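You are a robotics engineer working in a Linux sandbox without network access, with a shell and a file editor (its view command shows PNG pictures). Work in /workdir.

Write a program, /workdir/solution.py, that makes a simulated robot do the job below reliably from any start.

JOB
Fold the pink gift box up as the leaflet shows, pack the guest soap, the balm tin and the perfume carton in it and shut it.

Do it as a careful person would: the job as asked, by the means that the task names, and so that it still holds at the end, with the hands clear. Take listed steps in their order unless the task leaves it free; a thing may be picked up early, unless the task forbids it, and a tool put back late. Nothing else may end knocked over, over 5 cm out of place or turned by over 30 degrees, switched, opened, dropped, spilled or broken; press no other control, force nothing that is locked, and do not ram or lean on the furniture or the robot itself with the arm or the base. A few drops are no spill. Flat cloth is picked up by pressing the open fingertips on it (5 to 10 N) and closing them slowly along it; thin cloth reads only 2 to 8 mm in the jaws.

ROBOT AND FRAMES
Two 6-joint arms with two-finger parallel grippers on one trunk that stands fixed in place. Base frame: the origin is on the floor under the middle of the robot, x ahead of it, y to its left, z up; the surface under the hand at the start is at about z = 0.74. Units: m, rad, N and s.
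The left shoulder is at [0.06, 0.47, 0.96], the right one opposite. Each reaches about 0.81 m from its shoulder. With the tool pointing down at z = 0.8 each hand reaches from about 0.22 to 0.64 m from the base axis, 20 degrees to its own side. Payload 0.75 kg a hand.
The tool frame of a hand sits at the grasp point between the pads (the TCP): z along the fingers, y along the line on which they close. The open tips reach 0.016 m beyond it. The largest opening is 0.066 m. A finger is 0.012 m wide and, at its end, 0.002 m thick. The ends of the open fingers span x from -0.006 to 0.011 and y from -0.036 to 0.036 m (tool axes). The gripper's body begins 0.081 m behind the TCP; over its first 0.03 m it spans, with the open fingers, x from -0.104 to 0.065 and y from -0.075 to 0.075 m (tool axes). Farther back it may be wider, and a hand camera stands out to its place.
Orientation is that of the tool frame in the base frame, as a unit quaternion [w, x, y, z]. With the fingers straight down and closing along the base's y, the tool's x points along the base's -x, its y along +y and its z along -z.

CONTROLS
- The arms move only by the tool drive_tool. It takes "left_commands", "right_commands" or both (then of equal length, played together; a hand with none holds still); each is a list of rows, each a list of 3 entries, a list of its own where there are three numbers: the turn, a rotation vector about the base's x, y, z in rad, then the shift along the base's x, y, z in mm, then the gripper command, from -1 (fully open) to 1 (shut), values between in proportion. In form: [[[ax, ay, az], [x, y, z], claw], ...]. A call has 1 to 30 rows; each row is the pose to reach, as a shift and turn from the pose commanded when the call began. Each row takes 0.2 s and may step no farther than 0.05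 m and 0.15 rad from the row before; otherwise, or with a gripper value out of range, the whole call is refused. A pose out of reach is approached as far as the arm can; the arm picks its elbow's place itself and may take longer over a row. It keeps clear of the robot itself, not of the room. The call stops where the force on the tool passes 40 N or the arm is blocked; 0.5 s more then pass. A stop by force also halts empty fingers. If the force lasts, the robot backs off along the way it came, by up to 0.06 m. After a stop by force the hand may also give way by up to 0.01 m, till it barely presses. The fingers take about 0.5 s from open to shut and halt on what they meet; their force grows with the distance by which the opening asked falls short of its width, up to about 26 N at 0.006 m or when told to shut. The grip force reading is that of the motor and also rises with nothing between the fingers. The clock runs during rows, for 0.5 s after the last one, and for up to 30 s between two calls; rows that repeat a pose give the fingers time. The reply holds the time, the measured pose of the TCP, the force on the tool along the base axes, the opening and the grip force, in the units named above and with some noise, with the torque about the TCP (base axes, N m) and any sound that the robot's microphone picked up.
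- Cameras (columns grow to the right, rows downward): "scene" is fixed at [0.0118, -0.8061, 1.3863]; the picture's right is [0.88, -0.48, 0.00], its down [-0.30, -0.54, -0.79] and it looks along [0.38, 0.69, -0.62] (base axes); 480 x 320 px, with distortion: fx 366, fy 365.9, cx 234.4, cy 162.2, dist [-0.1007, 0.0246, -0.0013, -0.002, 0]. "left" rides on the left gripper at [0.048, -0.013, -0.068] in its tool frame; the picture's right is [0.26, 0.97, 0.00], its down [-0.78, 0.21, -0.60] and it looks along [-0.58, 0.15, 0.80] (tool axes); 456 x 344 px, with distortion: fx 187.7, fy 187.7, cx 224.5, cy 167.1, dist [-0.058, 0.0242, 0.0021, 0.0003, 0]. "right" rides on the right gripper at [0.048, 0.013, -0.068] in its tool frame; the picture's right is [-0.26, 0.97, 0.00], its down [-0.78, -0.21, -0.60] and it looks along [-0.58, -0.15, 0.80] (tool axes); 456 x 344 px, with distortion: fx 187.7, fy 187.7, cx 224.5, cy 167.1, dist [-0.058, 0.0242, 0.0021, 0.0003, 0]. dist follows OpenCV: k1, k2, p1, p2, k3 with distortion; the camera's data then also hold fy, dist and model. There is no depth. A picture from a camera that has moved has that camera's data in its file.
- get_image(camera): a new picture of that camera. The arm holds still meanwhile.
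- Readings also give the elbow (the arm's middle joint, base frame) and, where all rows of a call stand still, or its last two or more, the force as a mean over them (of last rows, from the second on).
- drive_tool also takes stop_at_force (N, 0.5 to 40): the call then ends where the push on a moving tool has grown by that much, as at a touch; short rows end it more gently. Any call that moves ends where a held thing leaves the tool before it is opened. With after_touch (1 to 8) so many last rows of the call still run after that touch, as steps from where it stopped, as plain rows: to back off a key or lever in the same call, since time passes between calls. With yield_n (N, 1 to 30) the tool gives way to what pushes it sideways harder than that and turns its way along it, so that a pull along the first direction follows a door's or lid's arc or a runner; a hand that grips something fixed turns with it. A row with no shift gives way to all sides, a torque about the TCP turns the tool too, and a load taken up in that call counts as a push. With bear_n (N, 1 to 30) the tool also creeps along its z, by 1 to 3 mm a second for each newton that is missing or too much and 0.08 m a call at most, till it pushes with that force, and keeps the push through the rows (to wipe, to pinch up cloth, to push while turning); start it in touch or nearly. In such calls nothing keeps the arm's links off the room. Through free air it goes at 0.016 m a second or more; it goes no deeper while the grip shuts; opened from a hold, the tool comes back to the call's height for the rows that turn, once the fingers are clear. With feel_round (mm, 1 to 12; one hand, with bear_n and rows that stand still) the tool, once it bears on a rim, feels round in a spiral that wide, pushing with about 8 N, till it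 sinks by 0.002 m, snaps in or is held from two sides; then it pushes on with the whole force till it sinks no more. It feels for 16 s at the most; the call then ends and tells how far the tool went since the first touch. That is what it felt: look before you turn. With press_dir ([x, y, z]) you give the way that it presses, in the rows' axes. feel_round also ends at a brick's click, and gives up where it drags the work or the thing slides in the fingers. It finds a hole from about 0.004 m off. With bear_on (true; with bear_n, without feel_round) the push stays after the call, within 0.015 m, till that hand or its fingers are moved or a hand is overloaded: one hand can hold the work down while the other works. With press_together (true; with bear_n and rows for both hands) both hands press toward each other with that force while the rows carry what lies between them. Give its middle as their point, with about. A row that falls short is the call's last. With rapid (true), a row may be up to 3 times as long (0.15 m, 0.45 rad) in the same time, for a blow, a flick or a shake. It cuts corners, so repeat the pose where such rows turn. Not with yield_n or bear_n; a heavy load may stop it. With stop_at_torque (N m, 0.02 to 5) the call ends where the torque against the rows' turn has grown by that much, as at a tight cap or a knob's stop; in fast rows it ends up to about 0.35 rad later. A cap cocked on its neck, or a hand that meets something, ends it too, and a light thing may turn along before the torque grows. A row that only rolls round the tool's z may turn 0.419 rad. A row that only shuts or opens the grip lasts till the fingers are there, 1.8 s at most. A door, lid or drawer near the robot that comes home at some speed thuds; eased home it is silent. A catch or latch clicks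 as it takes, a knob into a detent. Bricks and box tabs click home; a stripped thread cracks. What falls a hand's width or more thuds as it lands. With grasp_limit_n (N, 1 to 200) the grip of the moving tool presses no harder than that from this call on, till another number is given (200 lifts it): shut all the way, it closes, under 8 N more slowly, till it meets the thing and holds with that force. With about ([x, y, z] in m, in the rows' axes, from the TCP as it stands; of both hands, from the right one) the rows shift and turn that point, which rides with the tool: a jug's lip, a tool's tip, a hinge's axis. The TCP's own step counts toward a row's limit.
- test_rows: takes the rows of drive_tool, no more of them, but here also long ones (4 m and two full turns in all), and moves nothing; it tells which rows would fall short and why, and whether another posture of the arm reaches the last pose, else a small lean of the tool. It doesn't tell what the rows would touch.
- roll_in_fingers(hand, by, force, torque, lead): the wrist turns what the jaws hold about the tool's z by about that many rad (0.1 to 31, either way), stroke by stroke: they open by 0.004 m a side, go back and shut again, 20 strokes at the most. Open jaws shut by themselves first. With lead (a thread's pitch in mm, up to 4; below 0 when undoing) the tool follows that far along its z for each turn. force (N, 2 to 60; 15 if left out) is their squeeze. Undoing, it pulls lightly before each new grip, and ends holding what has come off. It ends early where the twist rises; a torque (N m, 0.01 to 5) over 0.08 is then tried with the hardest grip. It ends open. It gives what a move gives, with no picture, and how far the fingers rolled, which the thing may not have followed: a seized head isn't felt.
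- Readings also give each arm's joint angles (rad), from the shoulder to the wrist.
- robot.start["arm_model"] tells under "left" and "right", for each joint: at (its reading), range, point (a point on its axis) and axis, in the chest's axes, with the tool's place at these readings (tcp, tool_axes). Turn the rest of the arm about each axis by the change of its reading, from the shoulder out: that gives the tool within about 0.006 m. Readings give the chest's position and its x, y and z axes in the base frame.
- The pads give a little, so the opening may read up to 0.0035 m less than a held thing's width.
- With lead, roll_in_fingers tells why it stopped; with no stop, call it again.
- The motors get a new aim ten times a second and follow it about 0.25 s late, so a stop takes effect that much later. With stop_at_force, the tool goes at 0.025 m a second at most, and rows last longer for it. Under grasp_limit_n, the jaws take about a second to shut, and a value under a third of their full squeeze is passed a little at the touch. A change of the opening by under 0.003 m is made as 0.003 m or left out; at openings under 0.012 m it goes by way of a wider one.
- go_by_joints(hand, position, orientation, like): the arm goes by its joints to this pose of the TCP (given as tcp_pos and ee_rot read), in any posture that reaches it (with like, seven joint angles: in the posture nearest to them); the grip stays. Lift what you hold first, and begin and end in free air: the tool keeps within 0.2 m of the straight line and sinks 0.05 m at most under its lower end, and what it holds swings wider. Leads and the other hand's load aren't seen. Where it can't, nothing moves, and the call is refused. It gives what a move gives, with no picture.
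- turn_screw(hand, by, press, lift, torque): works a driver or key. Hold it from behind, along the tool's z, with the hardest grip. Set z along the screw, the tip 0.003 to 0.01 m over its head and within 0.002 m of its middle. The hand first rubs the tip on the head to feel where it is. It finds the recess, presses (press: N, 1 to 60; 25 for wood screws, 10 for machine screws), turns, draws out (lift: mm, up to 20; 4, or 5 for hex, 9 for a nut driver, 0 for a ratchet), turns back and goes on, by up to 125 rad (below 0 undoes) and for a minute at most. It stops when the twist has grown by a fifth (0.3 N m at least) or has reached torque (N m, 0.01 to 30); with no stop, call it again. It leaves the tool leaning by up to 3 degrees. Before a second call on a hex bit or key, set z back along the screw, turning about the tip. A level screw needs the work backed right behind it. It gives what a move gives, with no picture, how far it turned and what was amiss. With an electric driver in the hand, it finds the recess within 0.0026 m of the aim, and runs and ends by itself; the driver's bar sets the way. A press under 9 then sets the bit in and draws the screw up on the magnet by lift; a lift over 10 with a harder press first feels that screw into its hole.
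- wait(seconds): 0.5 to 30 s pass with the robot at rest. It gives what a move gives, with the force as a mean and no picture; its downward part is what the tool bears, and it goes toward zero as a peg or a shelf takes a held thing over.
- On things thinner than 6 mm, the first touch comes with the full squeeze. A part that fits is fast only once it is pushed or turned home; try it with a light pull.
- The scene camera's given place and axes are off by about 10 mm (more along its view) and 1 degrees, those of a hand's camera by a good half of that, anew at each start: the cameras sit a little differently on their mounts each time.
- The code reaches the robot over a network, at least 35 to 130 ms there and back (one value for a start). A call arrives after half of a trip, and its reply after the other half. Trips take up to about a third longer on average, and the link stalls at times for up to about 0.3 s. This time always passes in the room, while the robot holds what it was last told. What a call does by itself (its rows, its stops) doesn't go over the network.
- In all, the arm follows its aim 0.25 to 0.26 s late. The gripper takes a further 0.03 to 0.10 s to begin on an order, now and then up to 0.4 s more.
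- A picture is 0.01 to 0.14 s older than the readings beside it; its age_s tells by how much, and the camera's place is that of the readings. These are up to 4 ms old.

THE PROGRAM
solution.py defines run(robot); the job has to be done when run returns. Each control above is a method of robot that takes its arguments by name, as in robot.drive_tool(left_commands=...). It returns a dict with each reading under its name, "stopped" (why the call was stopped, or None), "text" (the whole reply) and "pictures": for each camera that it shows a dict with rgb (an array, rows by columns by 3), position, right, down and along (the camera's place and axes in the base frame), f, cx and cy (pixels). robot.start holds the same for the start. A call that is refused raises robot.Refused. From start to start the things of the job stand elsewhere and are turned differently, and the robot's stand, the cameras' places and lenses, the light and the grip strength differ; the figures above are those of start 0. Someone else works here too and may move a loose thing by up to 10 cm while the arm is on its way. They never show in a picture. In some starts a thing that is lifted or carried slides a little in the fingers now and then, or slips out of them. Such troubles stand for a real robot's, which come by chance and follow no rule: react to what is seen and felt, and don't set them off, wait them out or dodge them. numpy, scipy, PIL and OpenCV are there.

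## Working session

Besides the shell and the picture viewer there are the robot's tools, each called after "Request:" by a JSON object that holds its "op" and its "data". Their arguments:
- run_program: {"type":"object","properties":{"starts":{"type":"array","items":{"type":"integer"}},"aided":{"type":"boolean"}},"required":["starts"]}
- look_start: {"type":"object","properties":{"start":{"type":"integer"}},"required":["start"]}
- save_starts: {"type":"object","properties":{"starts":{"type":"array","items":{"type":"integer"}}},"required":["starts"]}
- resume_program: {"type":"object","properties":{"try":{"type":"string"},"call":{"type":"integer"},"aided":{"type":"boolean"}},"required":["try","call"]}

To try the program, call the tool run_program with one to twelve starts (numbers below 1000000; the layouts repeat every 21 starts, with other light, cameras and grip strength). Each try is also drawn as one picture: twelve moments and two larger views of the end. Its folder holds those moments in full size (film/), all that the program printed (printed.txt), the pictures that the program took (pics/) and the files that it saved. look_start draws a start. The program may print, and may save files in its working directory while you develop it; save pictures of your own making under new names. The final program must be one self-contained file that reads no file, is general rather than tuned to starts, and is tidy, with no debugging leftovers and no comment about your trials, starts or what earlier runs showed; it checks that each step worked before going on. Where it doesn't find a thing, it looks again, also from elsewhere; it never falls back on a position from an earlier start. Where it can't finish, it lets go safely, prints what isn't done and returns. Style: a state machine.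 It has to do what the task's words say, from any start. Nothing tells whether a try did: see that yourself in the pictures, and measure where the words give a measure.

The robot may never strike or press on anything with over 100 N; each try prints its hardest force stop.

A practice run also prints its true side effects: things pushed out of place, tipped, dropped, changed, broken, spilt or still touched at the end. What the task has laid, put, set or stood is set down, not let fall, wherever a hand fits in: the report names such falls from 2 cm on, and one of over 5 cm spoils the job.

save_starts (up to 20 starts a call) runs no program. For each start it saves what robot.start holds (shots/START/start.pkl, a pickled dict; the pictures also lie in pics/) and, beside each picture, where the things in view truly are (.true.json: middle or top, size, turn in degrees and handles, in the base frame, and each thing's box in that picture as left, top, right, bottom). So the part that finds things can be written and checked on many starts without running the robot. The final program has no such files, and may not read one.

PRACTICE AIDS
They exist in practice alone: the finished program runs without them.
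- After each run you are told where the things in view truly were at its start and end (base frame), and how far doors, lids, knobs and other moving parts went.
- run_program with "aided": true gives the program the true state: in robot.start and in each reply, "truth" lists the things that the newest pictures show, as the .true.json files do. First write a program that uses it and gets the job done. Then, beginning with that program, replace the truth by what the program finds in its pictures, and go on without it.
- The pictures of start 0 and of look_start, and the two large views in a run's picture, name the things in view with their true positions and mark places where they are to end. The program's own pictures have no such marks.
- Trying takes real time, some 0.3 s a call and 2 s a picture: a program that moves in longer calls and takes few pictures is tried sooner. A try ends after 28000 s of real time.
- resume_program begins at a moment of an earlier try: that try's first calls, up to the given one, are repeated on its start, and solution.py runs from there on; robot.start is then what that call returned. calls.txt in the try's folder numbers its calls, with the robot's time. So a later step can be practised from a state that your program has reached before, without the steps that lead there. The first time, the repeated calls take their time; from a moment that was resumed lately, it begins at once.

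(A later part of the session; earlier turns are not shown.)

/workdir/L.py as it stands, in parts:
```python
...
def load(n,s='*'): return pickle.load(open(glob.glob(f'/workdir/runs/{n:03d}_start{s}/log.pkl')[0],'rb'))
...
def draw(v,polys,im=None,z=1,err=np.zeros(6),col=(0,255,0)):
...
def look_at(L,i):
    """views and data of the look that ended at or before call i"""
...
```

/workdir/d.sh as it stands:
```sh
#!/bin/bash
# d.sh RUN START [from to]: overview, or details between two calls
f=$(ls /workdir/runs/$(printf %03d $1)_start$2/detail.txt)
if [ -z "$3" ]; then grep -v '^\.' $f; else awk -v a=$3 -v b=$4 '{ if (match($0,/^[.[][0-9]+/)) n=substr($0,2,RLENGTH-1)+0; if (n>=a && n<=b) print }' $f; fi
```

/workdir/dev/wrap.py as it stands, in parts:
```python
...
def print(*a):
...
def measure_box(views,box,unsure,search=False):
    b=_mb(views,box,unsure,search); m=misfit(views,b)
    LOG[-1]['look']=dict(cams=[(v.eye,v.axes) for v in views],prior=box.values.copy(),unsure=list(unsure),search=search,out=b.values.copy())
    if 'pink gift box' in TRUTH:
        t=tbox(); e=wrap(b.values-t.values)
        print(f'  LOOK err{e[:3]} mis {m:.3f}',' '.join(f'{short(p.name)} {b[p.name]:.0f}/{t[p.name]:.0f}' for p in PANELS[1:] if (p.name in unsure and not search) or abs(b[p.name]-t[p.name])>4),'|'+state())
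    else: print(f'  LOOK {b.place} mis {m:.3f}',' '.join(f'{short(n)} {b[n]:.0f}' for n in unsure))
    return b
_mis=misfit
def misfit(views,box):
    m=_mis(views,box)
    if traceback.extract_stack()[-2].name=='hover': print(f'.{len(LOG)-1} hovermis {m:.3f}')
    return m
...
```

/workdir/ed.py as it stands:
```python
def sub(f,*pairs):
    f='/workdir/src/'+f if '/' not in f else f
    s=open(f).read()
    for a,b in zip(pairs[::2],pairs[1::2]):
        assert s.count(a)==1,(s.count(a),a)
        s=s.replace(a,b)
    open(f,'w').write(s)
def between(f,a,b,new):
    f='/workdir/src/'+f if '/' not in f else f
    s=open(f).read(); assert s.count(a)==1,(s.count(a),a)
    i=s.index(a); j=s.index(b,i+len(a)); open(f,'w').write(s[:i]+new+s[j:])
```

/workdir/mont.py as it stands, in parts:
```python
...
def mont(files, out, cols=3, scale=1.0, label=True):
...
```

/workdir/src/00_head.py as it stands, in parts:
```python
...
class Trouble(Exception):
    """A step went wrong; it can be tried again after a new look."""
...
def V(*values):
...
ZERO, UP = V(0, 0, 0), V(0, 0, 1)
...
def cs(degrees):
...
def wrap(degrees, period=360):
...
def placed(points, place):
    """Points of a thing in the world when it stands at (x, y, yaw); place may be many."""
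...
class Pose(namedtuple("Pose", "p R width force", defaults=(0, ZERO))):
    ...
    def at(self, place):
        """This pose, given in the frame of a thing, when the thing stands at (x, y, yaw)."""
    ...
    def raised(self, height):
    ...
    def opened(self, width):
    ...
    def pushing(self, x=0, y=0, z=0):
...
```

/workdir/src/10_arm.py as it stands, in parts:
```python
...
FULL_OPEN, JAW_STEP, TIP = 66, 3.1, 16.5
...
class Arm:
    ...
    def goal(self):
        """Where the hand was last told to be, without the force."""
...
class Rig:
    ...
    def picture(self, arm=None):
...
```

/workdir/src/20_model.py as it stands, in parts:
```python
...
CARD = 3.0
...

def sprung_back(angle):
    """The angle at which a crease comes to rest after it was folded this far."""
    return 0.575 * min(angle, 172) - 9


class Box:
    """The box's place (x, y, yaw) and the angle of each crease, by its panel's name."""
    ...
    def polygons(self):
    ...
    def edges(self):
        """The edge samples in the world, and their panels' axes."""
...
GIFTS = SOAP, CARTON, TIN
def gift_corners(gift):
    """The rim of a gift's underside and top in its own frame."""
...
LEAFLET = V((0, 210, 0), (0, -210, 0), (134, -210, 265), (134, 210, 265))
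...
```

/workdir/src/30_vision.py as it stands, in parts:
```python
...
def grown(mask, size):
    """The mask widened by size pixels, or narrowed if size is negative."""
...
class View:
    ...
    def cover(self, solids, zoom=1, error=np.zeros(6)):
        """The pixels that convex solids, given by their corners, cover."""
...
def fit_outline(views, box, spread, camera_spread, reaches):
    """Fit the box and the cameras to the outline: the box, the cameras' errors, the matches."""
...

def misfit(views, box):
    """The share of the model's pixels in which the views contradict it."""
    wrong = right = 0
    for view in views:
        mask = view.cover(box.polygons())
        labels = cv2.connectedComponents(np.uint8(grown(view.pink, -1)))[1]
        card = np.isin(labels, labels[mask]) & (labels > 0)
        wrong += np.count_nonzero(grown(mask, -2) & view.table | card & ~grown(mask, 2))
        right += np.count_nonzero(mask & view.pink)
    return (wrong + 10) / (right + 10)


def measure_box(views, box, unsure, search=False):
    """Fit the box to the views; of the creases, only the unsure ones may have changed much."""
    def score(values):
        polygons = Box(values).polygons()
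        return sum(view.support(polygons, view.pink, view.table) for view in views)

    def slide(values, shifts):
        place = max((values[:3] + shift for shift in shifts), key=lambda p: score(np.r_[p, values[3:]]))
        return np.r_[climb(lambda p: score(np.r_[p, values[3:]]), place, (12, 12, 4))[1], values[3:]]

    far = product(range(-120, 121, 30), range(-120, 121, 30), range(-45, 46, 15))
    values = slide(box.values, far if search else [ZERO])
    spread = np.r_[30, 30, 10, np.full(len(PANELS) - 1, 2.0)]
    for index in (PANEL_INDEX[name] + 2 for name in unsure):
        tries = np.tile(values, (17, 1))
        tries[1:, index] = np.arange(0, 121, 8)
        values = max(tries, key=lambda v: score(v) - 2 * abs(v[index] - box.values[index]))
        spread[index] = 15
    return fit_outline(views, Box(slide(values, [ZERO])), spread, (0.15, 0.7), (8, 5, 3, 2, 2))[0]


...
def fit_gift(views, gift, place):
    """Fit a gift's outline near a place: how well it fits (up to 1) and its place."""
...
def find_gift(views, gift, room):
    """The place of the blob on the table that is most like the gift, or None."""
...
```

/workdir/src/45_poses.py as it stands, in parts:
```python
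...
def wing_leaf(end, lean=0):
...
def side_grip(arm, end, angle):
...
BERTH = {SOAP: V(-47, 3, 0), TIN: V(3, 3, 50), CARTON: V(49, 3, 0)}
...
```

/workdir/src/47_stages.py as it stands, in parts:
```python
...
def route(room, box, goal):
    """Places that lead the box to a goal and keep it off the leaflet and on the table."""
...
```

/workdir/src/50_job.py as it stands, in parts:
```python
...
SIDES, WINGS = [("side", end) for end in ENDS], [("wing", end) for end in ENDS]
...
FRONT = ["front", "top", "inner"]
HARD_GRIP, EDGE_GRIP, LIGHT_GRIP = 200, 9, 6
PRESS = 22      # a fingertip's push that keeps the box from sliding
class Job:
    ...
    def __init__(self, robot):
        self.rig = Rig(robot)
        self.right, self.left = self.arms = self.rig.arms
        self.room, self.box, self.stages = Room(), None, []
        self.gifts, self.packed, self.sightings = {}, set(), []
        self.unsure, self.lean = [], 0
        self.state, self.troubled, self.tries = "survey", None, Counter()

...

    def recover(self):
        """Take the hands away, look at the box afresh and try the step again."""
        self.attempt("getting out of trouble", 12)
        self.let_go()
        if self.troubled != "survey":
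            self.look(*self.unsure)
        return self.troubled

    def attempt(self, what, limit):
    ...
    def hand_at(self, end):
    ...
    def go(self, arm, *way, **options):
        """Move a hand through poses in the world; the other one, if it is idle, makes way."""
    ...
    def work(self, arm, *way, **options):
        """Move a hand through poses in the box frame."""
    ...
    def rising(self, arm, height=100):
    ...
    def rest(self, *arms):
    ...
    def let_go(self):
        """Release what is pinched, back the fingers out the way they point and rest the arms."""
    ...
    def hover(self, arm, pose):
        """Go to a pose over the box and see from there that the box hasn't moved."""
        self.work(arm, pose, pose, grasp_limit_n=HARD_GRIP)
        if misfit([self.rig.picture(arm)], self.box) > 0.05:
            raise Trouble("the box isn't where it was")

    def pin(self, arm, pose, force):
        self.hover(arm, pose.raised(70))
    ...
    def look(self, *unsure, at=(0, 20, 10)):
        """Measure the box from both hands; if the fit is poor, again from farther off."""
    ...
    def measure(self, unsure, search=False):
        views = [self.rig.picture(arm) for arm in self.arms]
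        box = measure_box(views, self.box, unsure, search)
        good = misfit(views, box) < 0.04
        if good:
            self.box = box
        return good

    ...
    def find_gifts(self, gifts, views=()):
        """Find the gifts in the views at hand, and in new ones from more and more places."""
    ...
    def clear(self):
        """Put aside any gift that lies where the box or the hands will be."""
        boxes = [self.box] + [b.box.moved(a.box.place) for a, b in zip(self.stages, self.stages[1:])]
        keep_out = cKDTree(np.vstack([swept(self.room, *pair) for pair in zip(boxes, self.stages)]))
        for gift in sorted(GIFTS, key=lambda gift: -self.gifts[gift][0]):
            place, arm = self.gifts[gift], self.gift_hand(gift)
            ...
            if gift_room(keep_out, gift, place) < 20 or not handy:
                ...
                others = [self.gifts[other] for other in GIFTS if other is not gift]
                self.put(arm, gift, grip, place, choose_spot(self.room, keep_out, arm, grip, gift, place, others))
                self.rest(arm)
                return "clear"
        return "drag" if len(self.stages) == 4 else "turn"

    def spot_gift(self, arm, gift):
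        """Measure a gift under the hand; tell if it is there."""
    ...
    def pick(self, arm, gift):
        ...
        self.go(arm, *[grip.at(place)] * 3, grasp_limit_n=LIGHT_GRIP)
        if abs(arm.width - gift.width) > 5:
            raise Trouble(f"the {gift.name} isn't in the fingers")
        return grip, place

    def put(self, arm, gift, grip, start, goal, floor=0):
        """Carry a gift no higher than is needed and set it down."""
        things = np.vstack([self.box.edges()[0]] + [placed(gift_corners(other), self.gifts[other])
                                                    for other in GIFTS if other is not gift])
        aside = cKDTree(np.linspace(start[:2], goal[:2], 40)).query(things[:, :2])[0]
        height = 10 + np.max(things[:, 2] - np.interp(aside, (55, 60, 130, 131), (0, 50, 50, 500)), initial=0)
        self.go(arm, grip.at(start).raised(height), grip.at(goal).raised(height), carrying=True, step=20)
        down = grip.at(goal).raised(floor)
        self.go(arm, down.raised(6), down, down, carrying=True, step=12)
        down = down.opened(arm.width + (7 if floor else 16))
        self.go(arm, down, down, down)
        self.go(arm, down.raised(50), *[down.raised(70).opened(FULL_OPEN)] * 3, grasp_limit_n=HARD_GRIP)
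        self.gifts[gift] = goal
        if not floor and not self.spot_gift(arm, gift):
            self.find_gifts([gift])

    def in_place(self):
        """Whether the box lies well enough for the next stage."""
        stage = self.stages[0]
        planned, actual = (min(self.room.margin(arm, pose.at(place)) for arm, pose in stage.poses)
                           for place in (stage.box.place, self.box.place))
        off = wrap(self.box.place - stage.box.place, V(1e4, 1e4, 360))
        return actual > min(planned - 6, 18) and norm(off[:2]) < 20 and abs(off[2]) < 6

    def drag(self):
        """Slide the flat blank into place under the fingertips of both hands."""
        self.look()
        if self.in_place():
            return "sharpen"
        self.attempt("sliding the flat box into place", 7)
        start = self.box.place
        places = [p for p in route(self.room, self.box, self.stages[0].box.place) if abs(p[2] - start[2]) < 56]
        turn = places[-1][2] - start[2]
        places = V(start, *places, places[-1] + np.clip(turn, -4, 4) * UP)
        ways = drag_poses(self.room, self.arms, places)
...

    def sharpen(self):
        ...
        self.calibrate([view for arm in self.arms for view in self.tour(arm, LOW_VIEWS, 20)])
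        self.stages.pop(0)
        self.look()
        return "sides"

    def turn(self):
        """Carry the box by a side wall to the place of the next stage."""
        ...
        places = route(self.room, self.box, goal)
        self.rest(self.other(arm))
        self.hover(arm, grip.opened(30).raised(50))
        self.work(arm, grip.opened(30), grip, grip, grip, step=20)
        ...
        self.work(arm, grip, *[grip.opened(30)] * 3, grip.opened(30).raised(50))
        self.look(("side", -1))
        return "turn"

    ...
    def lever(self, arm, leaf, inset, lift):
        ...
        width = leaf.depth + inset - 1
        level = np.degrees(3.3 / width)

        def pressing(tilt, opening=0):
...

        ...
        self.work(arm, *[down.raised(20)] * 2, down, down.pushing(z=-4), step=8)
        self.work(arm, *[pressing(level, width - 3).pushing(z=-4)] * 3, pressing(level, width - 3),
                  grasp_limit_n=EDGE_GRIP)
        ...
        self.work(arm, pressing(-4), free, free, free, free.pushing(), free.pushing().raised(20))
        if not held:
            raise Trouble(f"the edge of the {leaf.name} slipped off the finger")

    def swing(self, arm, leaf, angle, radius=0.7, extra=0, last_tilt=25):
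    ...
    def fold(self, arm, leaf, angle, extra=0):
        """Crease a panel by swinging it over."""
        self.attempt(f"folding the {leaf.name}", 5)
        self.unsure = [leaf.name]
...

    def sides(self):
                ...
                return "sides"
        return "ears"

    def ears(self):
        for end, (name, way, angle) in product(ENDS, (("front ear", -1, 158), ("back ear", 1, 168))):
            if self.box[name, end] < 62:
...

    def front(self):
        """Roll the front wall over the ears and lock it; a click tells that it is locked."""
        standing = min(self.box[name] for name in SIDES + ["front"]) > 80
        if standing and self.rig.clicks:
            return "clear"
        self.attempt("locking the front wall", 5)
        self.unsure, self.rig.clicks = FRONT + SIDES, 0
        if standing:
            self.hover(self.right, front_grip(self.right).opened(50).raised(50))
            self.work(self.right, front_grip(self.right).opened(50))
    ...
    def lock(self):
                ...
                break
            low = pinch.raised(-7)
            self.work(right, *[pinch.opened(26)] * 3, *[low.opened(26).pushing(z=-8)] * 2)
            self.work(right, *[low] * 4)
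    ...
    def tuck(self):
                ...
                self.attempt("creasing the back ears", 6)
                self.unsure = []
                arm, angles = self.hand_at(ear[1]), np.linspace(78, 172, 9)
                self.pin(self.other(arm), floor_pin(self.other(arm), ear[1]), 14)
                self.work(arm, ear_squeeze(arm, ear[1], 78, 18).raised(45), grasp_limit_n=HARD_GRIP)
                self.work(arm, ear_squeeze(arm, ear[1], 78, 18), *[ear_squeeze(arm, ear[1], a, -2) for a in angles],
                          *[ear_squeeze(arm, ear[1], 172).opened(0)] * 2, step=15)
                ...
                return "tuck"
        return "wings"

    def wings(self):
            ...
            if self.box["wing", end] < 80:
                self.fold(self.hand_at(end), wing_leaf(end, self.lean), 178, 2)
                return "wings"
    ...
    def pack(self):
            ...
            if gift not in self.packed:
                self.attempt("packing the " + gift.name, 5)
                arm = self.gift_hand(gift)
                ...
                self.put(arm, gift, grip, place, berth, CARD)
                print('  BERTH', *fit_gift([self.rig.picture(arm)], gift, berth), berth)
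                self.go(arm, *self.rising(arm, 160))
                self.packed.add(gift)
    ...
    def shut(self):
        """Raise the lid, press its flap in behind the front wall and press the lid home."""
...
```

```bash
cd /workdir && ./d.sh 56 17 258 285 | grep -v 'look:\|rest:\|hover' | cut -c1-150; echo; ./d.sh 56 17 420 442 | grep -v 'look:\|rest:\|hover' | cut -c1-130; echo; ./d.sh 56 3 441 458 | grep -v 'look:\|rest:\|hover' | cut -c1-130
```

```text
.258 leave:1669 l[-73.4 8.6 80.2] e[1.2 -0.9 -0.3] w60.0 | @=(412,8,-2) front=86 top=86 inner=37 s+=88 s-=88 fe+=89
.260 roll:1718 r[-5.3 -45.3 16.2] e[-7.8 -2.4 -13.6] w32.0 | @=(411,6,-1) front=88 top=97 inner=42 s+=90 s-=90
.261 roll:1718 r[-4.7 -47.8 11.6] e[-7.2 -3.2 -13.4] w26.5 | @=(411,4,-1) inner=53
.262 roll:1718 r[-4.5 -48.2 10. ] e[-7. -0.7 -11.5] w22.2 | @=(411,5,-1) inner=62
.263 roll:1718 r[-3.8 -48.7 9.6] e[-6.3 1.6 -9.4] w21.7 |
.264 lock:1724 r[1.2 -48.3 14.6] e[-1.3 1.7 1.6] w21.5 | @=(414,5,2) tilt=2 top=95 back=2
   STOP stopped in row 7 (right hand): the force on the tool passed its limit at 40 N (the readings are from after the ['lock:1729', 'work:1307', 'go:
.265 lock:1729 r[-0.7 -50.8 4.1] e[0. -0. 0.] w26.7 | @=(413,0,2) tilt=0 inner=58 back=0
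Trouble at 'front': stopped in row 7 (right hand): the force on the tool passed its limit at 40 N (the readings are from after the stop); the commande
[266] 556.7 recover
.266 let_go:1331 r[4.2 -47.5 93.1] e[4.3 3.4 9. ] w38.7 | @=(415,27,2) front=51 top=54 inner=33 s+=71 s-=71 fe+=77 fe-=77
  LOOK err[0.1 2.4 0.5] mis 0.000 front 51/51 top 84/54 inner -2/33 s+ 73/71 s- 74/71 |
[274] 570.1 front
.274 land:1662 l[77.3 10.5 79. ] e[-0.2 0.9 -1.8] w66.0 |
.275 land:1663 l[78.9 12.4 11.2] e[1.4 2.8 1.4] w65.0 |
.276 roll:1701 r[2.9 -114. 35. ] e[0.4 -0.2 -0.3] w65.8 |
.277 roll:1702 r[-4.1 -49.6 51.6] e[-6.6 6.5 0.8] w66.0 | front=68 top=51 fe+=82 fe-=82
.278 draw:1666 l[67. 13.2 10.1] e[2.8 3.6 1.7] w43.0 | @=(415,28,2) s+=92 fe+=89 fe-=84
.279 roll:1706 r[-3.6 -38.8 56.2] e[-6.1 3.7 -2.2] w66.0 | @=(415,29,2) front=91 top=45 inner=31 fe-=113
.280 roll:1707 r[-5. -41.9 44.5] e[-7.5 5.7 -2.4] w39.3 | @=(412,33,0)
.281 roll:1708 r[-6.1 -39.6 39.9] e[-8.6 6.1 -2.4] w35.5 | top=47 inner=33 s-=75
.282 leave:1669 l[75. 10.8 76.2] e[0.4 1.3 -4.2] w60.0 | top=49 s+=87
.283 land:1662 l[-77.9 10.1 80.2] e[-0.4 0.5 -0.7] w66.0 | @=(412,34,0)
.284 land:1663 l[-76.5 10.3 10.7] e[1. 0.7 0.9] w65.0 | @=(412,34,1) front=89 top=51
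.285 roll:1711 r[-4.3 -38.6 55.9] e[-6.8 8.7 9.8] w38.7 | front=92 top=46 s+=80 fe+=103

.420 pick:1467 l[91. 376. 79.3] e[-0.2 0.5 1.5] w66.0 |
  GIFT guest soap [499.1 360.7  44. ] [-0.9  0.7  0. ]
.422 pick:1477 l[87.9 374.5 7.3] e[-2. 0.5 -0.4] w60.0 |
.423 pick:1478 l[89.2 374.8 6.7] e[-0.8 0.7 -1. ] w41.5 |
   STOP stopped in row 8 (left hand): the held thing left the tool; the commanded pose is now the measured one ['pack:1802', 'put:
.425 put:1489 l[75.8 336.4 124.5] e[-0.5 -0.1 2.1] w0.5 |
Trouble at 'pack': stopped in row 8 (left hand): the held thing left the tool; the commanded pose is now the measured one
[426] 949.3 recover
  LOOK err[0.1 2.9 0.7] mis 0.000 top 74/86 inner 98/93 back 30/30 lid -0/0 s- 99/89 be- 90/101 w- 96/92 |
[433] 959.1 pack
.434 pick:1467 l[89.6 374.7 76.6] e[0.6 1.2 -1.1] w65.5 |
  GIFT guest soap [498.8 360.1  42.5] [-0.2  0.1  0.5]
.436 pick:1477 l[89.2 374.3 7.6] e[0.5 1.4 -0.1] w59.5 |
.437 pick:1478 l[87.9 374.4 5.7] e[-0.7 1.5 -2. ] w41.5 |
.438 put:1489 l[-50. 1.2 122.4] e[-3. 1.4 -1.6] w41.5 |
.439 put:1491 l[-46.9 0.5 10. ] e[0.1 0.7 -0.7] w41.5 | @=(402,-17,-2)
.440 put:1493 l[-47.1 1. 8.8] e[-0.1 1.2 -1.9] w48.5 | @=(399,-16,-2)
.441 put:1494 l[-46.7 0.6 79.1] e[0.3 0.8 -1.6] w65.5 | @=(398,-16,-2)
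  BERTH 0.8534376918354819 [355.1  -8.1  -2. ] [357.1  -9.1  -1.3]

.441 pick:1467 l[112.8 379.6 77.9] e[-1.9 1.4 0.1] w65.9 |
  GIFT guest soap [519.3 361.2  89. ] [ 3.3  1.2 -2. ]
.443 pick:1477 l[116.9 381.3 11.4] e[3.1 3.4 3.6] w59.7 |
.444 pick:1478 l[115.4 381.5 8. ] e[1.6 3.5 0.3] w0.0 |
Trouble at 'pack': the guest soap isn't in the fingers
[445] 981.6 recover
.445 let_go:1331 l[97.5 380.9 88.1] e[0.2 -0.7 2.4] w0.0 |
  LOOK err[3.2 1.5 0.2] mis 0.000 inner 97/90 back 30/31 lid 0/0 s- 104/90 be- 90/101 w+ 96/92 |
[453] 994.6 pack
.454 pick:1467 l[112.4 377.5 77.7] e[-1.8 0.2 -0. ] w65.9 |
  GIFT guest soap [486.4 304.5 -87.2] [1.4 0.5 0.8]
.456 pick:1467 l[82.5 320. 78.9] e[0.4 -0.3 1.1] w65.9 |
  GIFT guest soap [489.4 304.8  92. ] [4.4 0.8 0. ]
.458 pick:1477 l[85.5 320.6 8.5] e[0.4 0. 0.7] w60.1 |
```

```bash
cd /workdir && for s in 0 3 8 11 17 4; do echo "$s: $(grep ' lock:' runs/056_start$s/detail.txt | sed 's/.*lock:17\([0-9]*\) r\[[^ ]* [^ ]* \([0-9.]*\) *\].* w\([0-9.]*\).*/\1:z\2w\3/' | tr '\n' ' ')"; done; for s in 0 3 11 17 4; do echo == $s; grep ' shut:' runs/056_start$s/detail.txt | grep '| .' | sed 's/ [rl]\[.*|//' | cut -d' ' -f2- | tr '\n' ';' | sed 's/shut:18//g'; echo; done
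```

```text
0: 24:z15.w21.7 29:z4.8w26.3 30:z4.8w8.5 32:z4.3w8.5 33:z86.8w30.2 
3: 24:z14.5w21.1 29:z3.7w26.5 30:z7.w8.2 32:z3.5w8.2 33:z86.9w30.4 35:z76.4w30.4 36:z77.w30.4 
8: 24:z16.4w20.8 29:z3.5w26.0 30:z4.9w8.4 32:z4.1w8.4 33:z86.5w29.6 
11: 24:z15.7w20.6 29:z2.2w26.2 30:z6.w8.2 32:z2.8w8.2 33:z87.w29.8 
17: 24:z14.6w21.5 29:z4.1w26.7 24:z13.5w8.3 32:z6.9w8.3 33:z85.9w30.2 35:z75.w30.2 36:z76.1w30.2 
4: 24:z17.2w20.4 29:z3.9w25.0 30:z7.1w8.4 32:z4.3w8.4 33:z88.2w30.4 35:z76.2w30.4 36:z76.4w30.4 
== 0
19 top=93 inner=86;20 top=95 inner=84 back=35;22 back=91 lid=46 be+=93;26 lid=48;37 @=(377,6,1) lid=60;46 flap=64;47 @=(376,7,0) lid=62 flap=105;49 @=(377,6,1) lid=76 flap=119;51 @=(374,4,1) back=87 lid=95 flap=84 be+=89 be-=89;54 @=(374,5,1);55 @=(374,4,0);
== 3
19 top=94 inner=86;20 back=34;22 back=91 lid=46 be+=101;25 lid=48;37 lid=62;46 flap=63;47 @=(392,-16,-1) back=89 lid=65 flap=107;49 @=(393,-17,-1) back=91 lid=74 flap=120;51 @=(392,-17,-1) back=88 lid=95 flap=85 be+=93 be-=93;55 @=(392,-19,-1);
== 11
19 top=91 inner=88;20 top=94 inner=85 back=35;22 back=91 lid=47 be+=93;37 @=(384,2,0) lid=62;47 @=(384,3,0) flap=104;49 @=(385,1,0) lid=75 flap=114;51 back=87 lid=95 flap=85 be+=89 be-=89;54 flap=83;55 @=(385,0,0);
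== 17
19 top=90 inner=88;20 top=92 back=34;22 back=91 lid=48 be+=99;37 lid=60;47 @=(399,-18,-2) lid=62 flap=109 be+=92;49 @=(400,-18,-2) lid=75 flap=121;51 @=(396,-20,-2) back=88 lid=94 flap=85 be-=92;54 be-=94;55 @=(396,-21,-2) be-=92;
== 4
19 top=90 inner=89;20 top=92 inner=87 back=34;22 top=94 inner=85 back=91 lid=46 be+=92;26 lid=48;28 s-=90;37 @=(386,-13,0) lid=62;47 @=(387,-15,0) flap=111;49 lid=75 flap=117;51 @=(382,-16,0) back=87 lid=96 flap=83 be+=89 be-=89;
```

```bash
cd /workdir && python3 - <<'E'
from ed import *
f='50_job.py'
between(f,'        self.unsure, self.lean = [], 0','    def recover(self)','''        self.unsure = []        # the creases that the present step may change
        self.dip = {arm: CARD for arm in self.arms}     # how low a tip has to go to meet an edge
        self.state, self.troubled, self.tries = "survey", None, Counter()

    def run(self):
        try:
            while self.state != "done":
                self.state = self.step()
            print("The box is folded, packed and shut.")
        except GiveUp as reason:
            print(f"Gave up: {reason}. Not done: {', '.join(self.undone())}.")
        finally:
            self.let_go()

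    def undone(self):
        folded = self.box is not None and self.walls_stand() and self.box["back"] > 20
        return (["folding the box"] * (not folded)
                + ["packing the " + gift.name for gift in GIFTS if gift not in self.packed]
                + ["shutting the lid"])

    def step(self):
        if self.state != "recover":
            self.troubled, self.unsure = self.state, []
        try:
            if self.state in NEED_ROOM and not self.has_room(8, 16):
                return "turn"
            return getattr(self, self.state)()
        except Trouble as trouble:
            print(f"Trouble at '{self.state}': {trouble}")
            return "recover"

''')
sub(f,'''HARD_GRIP, EDGE_GRIP,''','''FIRST_STATES = "sides", "hook", "tuck", "flap"      # of the four stages
NEED_ROOM = "ears", "hook", "front", "tuck", "wings", "flap", "back", "shut"
HARD_GRIP, EDGE_GRIP,''',
'"getting out of trouble", 12','"getting out of trouble", 25',
'''        self.work(arm, pose, pose, grasp_limit_n=HARD_GRIP)
        if misfit(''','''        self.work(arm, pose, pose, grasp_limit_n=HARD_GRIP)
        self.check_box(arm)

    def check_box(self, arm):
        if misfit(''',
'''        self.stages.pop(0)
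        self.look()
        return "sides"''','''        self.look()
        return "sides"''',
'''(("front ear", -1, 158), ("back ear", 1, 168))''','''(("front ear", -1, 155), ("back ear", 1, 150))''',
'''                return "ears"
        return "clear"''','''                return "ears"
        return "advance"''',
'''                return "wings"
        return "clear"''','''                return "wings"
        return "advance"''',
'''        standing = min(self.box[name] for name in SIDES + ["front"]) > 80
        if standing and self.rig.clicks:
            return "clear"''','''        if self.walls_stand() and self.rig.clicks:
            return "advance"''',
'        if standing:\n','        if self.walls_stand():\n',
'''    def front(self):''','''    def walls_stand(self):
        return min(self.box[name] for name in SIDES + ["front"]) > 80

    def front(self):''',
'wing_leaf(end, self.lean)','wing_leaf(end, self.stages[0].lean)',
'''                self.unsure = []
                arm, angles = self.hand_at(ear[1]), np.linspace(78, 172, 9)''','''                arm, angles = self.hand_at(ear[1]), np.linspace(74, 172, 9)''',
'ear[1], 78, 18).raised','ear[1], 74, 18).raised','ear[1], 78, 18), *','ear[1], 74, 18), *',
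'pinch.raised(-7)','pinch.raised(-6.5)','low.opened(26).pushing(z=-8)','low.opened(26).pushing(z=-5)',
'''self.attempt(f"folding the {leaf.name}", 5)''','''self.attempt("folding the " + spoken(leaf.name), 8)''',
'''f"the edge of the {leaf.name} slipped''','''f"the edge of the {spoken(leaf.name)} slipped''',
'np.degrees(3.3 / width)','np.degrees(self.dip[arm] / width)')
between(f,'        self.work(arm, *[pressing(level, width - 3).pushing(z=-4)] * 3','        held =','''        self.work(arm, *[pressing(level, width - 3).pushing(z=-5)] * 3, grasp_limit_n=EDGE_GRIP)
        # An outer tip that sticks on the table draws the hand outward as the jaws close.
        drawn = (arm.goal().p - arm.pose().p)[:2] @ cs(leaf.azimuth + self.box.place[2])
        inset -= np.clip(drawn - 1.5, 0, 5)
        self.work(arm, *[pressing(level, width - 3)] * 3, *map(pressing, np.linspace(level, -lift, 8)))
''')
sub(f,'''        if not held:
''','''        if not held:
            self.dip[arm] = np.clip(self.dip[arm] + (-0.5 if drawn > 2.5 else 0.35), 1, 5)
''')
sub('20_model.py','''def sprung_back''','''def spoken(name):
    return name if isinstance(name, str) else ("right " if name[1] > 0 else "left ") + name[0]


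def sprung_back''')
between(f,'    def in_place(self):','    def drag(self)','''    def has_room(self, loss, enough):
        """Whether the hands have enough room for the stage, or nearly as much as was planned."""
        stage = self.stages[0]
        planned, actual = (min(self.room.margin(arm, pose.at(place)) for arm, pose in stage.poses)
                           for place in (stage.box.place, self.box.place))
        return actual > min(planned - loss, enough)

    def in_place(self):
        off = wrap(self.box.place - self.stages[0].box.place, V(1e4, 1e4, 360))
        return self.has_room(5, 20) and norm(off[:2]) < 20 and abs(off[2]) < 6

''')
between(f,'    def turn(self):','        self.rest(self.other(arm))\n        self.hover(arm, grip.opened(30).raised(50))','''    def advance(self):
        """Leave a finished stage, and see whether the gifts still lie where they did."""
        self.rest(*self.arms)
        views = [self.rig.picture(arm) for arm in self.arms]
        for gift in GIFTS:
            place = find_gift(views, gift, self.room)
            if place is not None and norm((place - self.gifts[gift])[:2]) > 25:
                self.gifts[gift] = place
        self.stages.pop(0)
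        return "clear"

    def turn(self):
        """Carry the box by a side wall to the place of the stage."""
        if self.in_place():
            return FIRST_STATES[-len(self.stages)]
        self.attempt("turning the box", 16)
        places = route(self.room, self.box, self.stages[0].box.place)
        usual = self.left if wrap((places[0][2] + places[-1][2]) / 2) < 15 else self.right

        def margin(arm, end):
            grip = side_grip(arm, end, self.box["side", end])
            return min(*self.room.margin(arm, grip.at([self.box.place] + places)), 18)

        arm, end = max(product((usual, self.other(usual)), (-1, 1)), key=lambda choice: margin(*choice))
        grip = side_grip(arm, end, self.box["side", end])
''')
sub(f,'self.look(("side", -1))','self.look(*[("side", end)] * (not self.walls_stand()))')
between(f,'    def put(self','    def has_room','''    def put(self, arm, gift, grip, start, goal, floor=0):
        """Carry a gift no higher than is needed and set it down; in trouble, take it back."""
        things = np.vstack([self.box.edges()[0]] + [placed(gift_corners(other), self.gifts[other])
                                                    for other in GIFTS if other is not gift])
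        aside = cKDTree(np.linspace(start[:2], goal[:2], 40)).query(things[:, :2])[0]
        height = 14 + np.max(things[:, 2] - np.interp(aside, (55, 60, 130, 131), (0, 50, 50, 500)), initial=0)
        try:
            self.go(arm, grip.at(start).raised(height), grip.at(goal).raised(height), carrying=True, step=20)
            self.check_gift(arm, gift)
            if floor:
                self.check_box(arm)
        except Trouble:
            if self.holds(arm, gift):
                back = grip.at(start).raised(height)
                self.go(arm, *self.rising(arm, back.p[2]), back)
                self.set_down(arm, grip.at(start), 16)
            raise
        self.gifts[gift] = goal
        self.set_down(arm, grip.at(goal).raised(floor), 7 if floor else 16)

    def set_down(self, arm, pose, play):
        self.go(arm, pose.raised(6), pose, pose, carrying=True, step=12)
        pose = pose.opened(arm.width + play)
        self.go(arm, pose, pose, pose)
        self.go(arm, pose.raised(50), *[pose.raised(70).opened(FULL_OPEN)] * 3, grasp_limit_n=HARD_GRIP)

    def holds(self, arm, gift):
        return abs(arm.width - gift.width) < 5

    def check_gift(self, arm, gift):
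        if not self.holds(arm, gift):
            raise Trouble(f"the {gift.name} isn't in the fingers")

''')
sub(f,'''        if abs(arm.width - gift.width) > 5:
            raise Trouble(f"the {gift.name} isn't in the fingers")
        return grip''','''        self.check_gift(arm, gift)
        return grip''',
'''place, others))
                self.rest(arm)''','''place, others))
                if not self.spot_gift(arm, gift):
                    self.find_gifts([gift])
                self.rest(arm)''',
'''                print('  BERTH', *fit_gift([self.rig.picture(arm)], gift, berth), berth)
''','''                quality, place = fit_gift([self.rig.picture(arm)], gift, berth)
                if quality < 0.55 or norm((place - berth)[:2]) > 18:
                    raise Trouble(f"the {gift.name} doesn't lie in its place in the box")
''',
'gift.name, 5)','gift.name, 7)')
sub('30_vision.py','''    return fit_outline(views, Box(slide(values, [ZERO])), spread, (0.15, 0.7), (8, 5, 3, 2, 2))[0]
''','''    fitted = fit_outline(views, Box(slide(values, [ZERO])), spread, (0.15, 0.7), (8, 5, 3, 2, 2))[0]
    return Box(np.where(spread > 2, fitted.values, box.values))
''')
E
cat > tr.sh <<'E'
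#!/bin/bash
for d in /workdir/runs/$(printf %03d $1)_start*; do echo "== $(basename $d) $(tail -1 $d/detail.txt)"; grep -v '^\.' $d/detail.txt | awk '/^\[/{l=$1} /Trouble|EXC|Gave/{print l, $0}' | cut -c1-130; done
E
chmod +x tr.sh; ./mk.sh src/*.py dev/wrap.py dev/x1.py; grep -h LOOK runs/056_start*/detail.txt | grep -o ' s[+-] [0-9]*/[0-9]*' | awk '{split($2,a,"/"); print a[1]-a[2]}' | sort -n | uniq -c | tr '\n' ';'; grep -h LOOK runs/056_start*/detail.txt | grep ' front [89]' | grep -o 'front.*|' ; grep -h hovermis runs/056_start*/detail.txt | awk '{print $3}' | sort -n | tail -3; grep -h LOOK runs/056_start*/detail.txt | grep -o 'mis [0-9.]*' | sort | tail -3
```

```text
      1 -6;      2 -5;      3 -4;      2 -3;      3 -2;      4 -1;      6 0;     10 1;     19 2;     42 3;     32 4;     10 5;      1 7;      3 9;      8 10;      3 11;      3 12;      6 14;      5 15;front 89/89 top 80/82 inner 98/97 s+ 91/88 s- 90/88 |
front 8/10 top 76/64 inner -3/8 s+ 74/70 |
front 89/89 top 79/81 inner 98/98 s+ 92/88 s- 84/88 |
front 89/89 top 79/86 inner 98/93 s+ 92/89 s- 87/89 |
front 90/89 top 92/86 inner 97/93 s+ 92/89 s- 86/89 |
front 90/89 top 79/84 inner 98/95 s+ 92/89 s- 87/89 |
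front 91/89 top 80/81 inner 98/98 s+ 92/88 s- 84/88 |
0.013
0.023
0.036
mis 0.034
mis 0.035
mis 0.035
```

```bash
cd /workdir && for d in runs/056_start*; do awk -v d=$d '/^\.[0-9]/{n=$1} /mis 0\.0[2-9]/{print d,n,substr($0,1,110)}' $d/detail.txt; done | head -20; cat sl.py
```

```text
runs/056_start11 .259 .259 hovermis 0.023
runs/056_start17 .482   LOOK err[0.7 3.7 0.3] mis 0.035 top 74/92 inner 98/87 back 92/91 lid 47/48 s- 99/89 be+ 93/99 be- 90/101 w- 
runs/056_start3 .498 .498 hovermis 0.036
runs/056_start3 .504   LOOK err[ 3.6  1.6 -0.4] mis 0.034 top 86/94 inner 97/85 back 91/91 lid 48/48 s- 105/90 be+ 93/101 be- 90/10
runs/056_start4 .468   LOOK err[ 1.6  2.6 -0.1] mis 0.035 top 78/94 inner 98/85 back 93/91 lid 45/48 w- 97/91 |
from L import *
# sl.py RUN START call [call..] : show looks
L=load(int(sys.argv[1]),sys.argv[2]); rows=[]
for i in map(int,sys.argv[3:]):
    vs,k,T=look_at(L,i); b=Box(k['out'])
    rows.append(np.hstack([draw(v,b.polygons(),z=2)[100:620,130:830] for v in vs]))
cv2.imwrite('view/sl.png',np.vstack(rows))
```

```bash
cd /workdir && cat > sm.py <<'E'
from L import *
# sm.py RUN START call ... (triples): show what contradicts the model
a=sys.argv[1:]; ims=[]
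for n,s,i in zip(a[::3],a[1::3],a[2::3]):
    vs,k,T=look_at(load(int(n),s),int(i)); b=Box(k['out'])
    for v in vs:
        mask=v.cover(b.polygons()); labels=cv2.connectedComponents(np.uint8(grown(v.pink,-1)))[1]
        card=np.isin(labels,labels[mask])&(labels>0); im=draw(v,b.polygons())
        im[grown(mask,-2)&v.table]=(0,255,255); im[card&~grown(mask,2)]=(0,0,255); ims.append(im)
mont(ims,'view/a.png',2,1)
E
python3 sm.py 56 4 470 56 3 452
```

```text
(no output)
```

View /workdir/view/a.png

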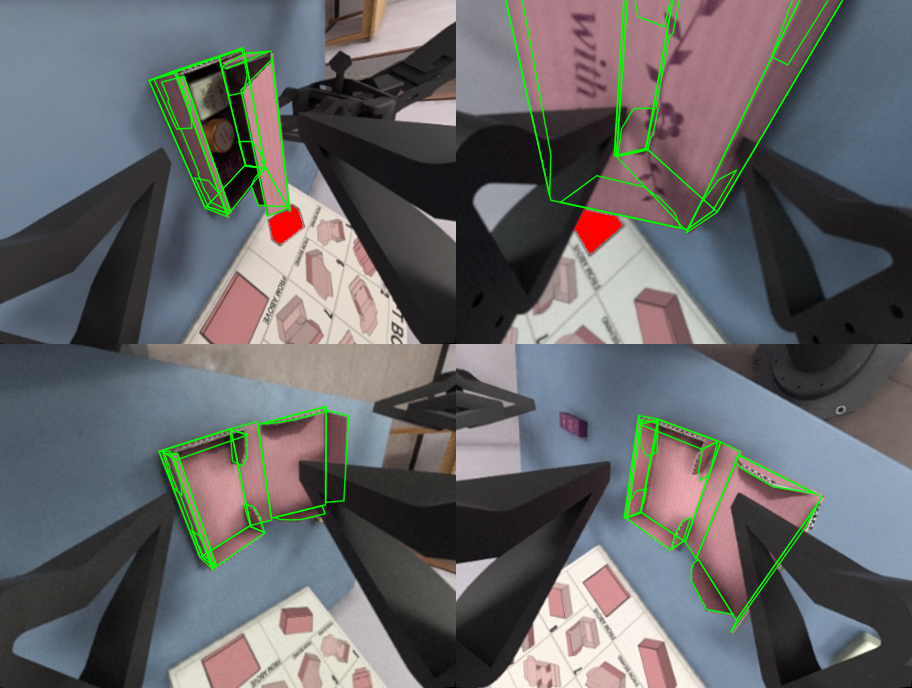

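```bash
cd /workdir && python3 - <<'E'
from ed import *
sub('30_vision.py','def misfit(views, box):','def misfit(views, box, leaflet=None):',
'''        labels = cv2.connectedComponents(np.uint8(grown(view.pink, -1)))[1]
''','''        pink = view.pink if leaflet is None else view.pink & ~view.cover([placed(LEAFLET, leaflet)])
        labels = cv2.connectedComponents(np.uint8(grown(pink, -1)))[1]
''')
sub('50_job.py','misfit([self.rig.picture(arm)], self.box)','misfit([self.rig.picture(arm)], self.box, self.room.leaflet)',
'misfit(views, box) <','misfit(views, box, self.room.leaflet) <','SIDES + ["front"]) > 80','SIDES + ["front"]) > 78')
sub('dev/wrap.py','m=misfit(views,b)','m=misfit(views,b,JOB.room.leaflet)','def misfit(views,box):\n    m=_mis(views,box)','def misfit(views,box,leaflet=None):\n    m=_mis(views,box,leaflet)',"=='hover'","=='check_box'")
E
cat > t.py <<'E'
from L import *
R=pickle.load(open('rooms.pkl','rb'))
for s,i in((4,470),(3,506),(17,484)):
    vs,k,T=look_at(load(56,s),i); print(misfit(vs,Box(k['out'])),misfit(vs,Box(k['out']),R[s][1]))
E
python3 t.py; ./mk.sh src/*.py dev/wrap.py dev/x1.py
```

```text
0.03507942855065615 0.0001817586971536588
0.03351421453192724 0.0004095423364390294
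0.03466361430963201 0.00114463388799672
```

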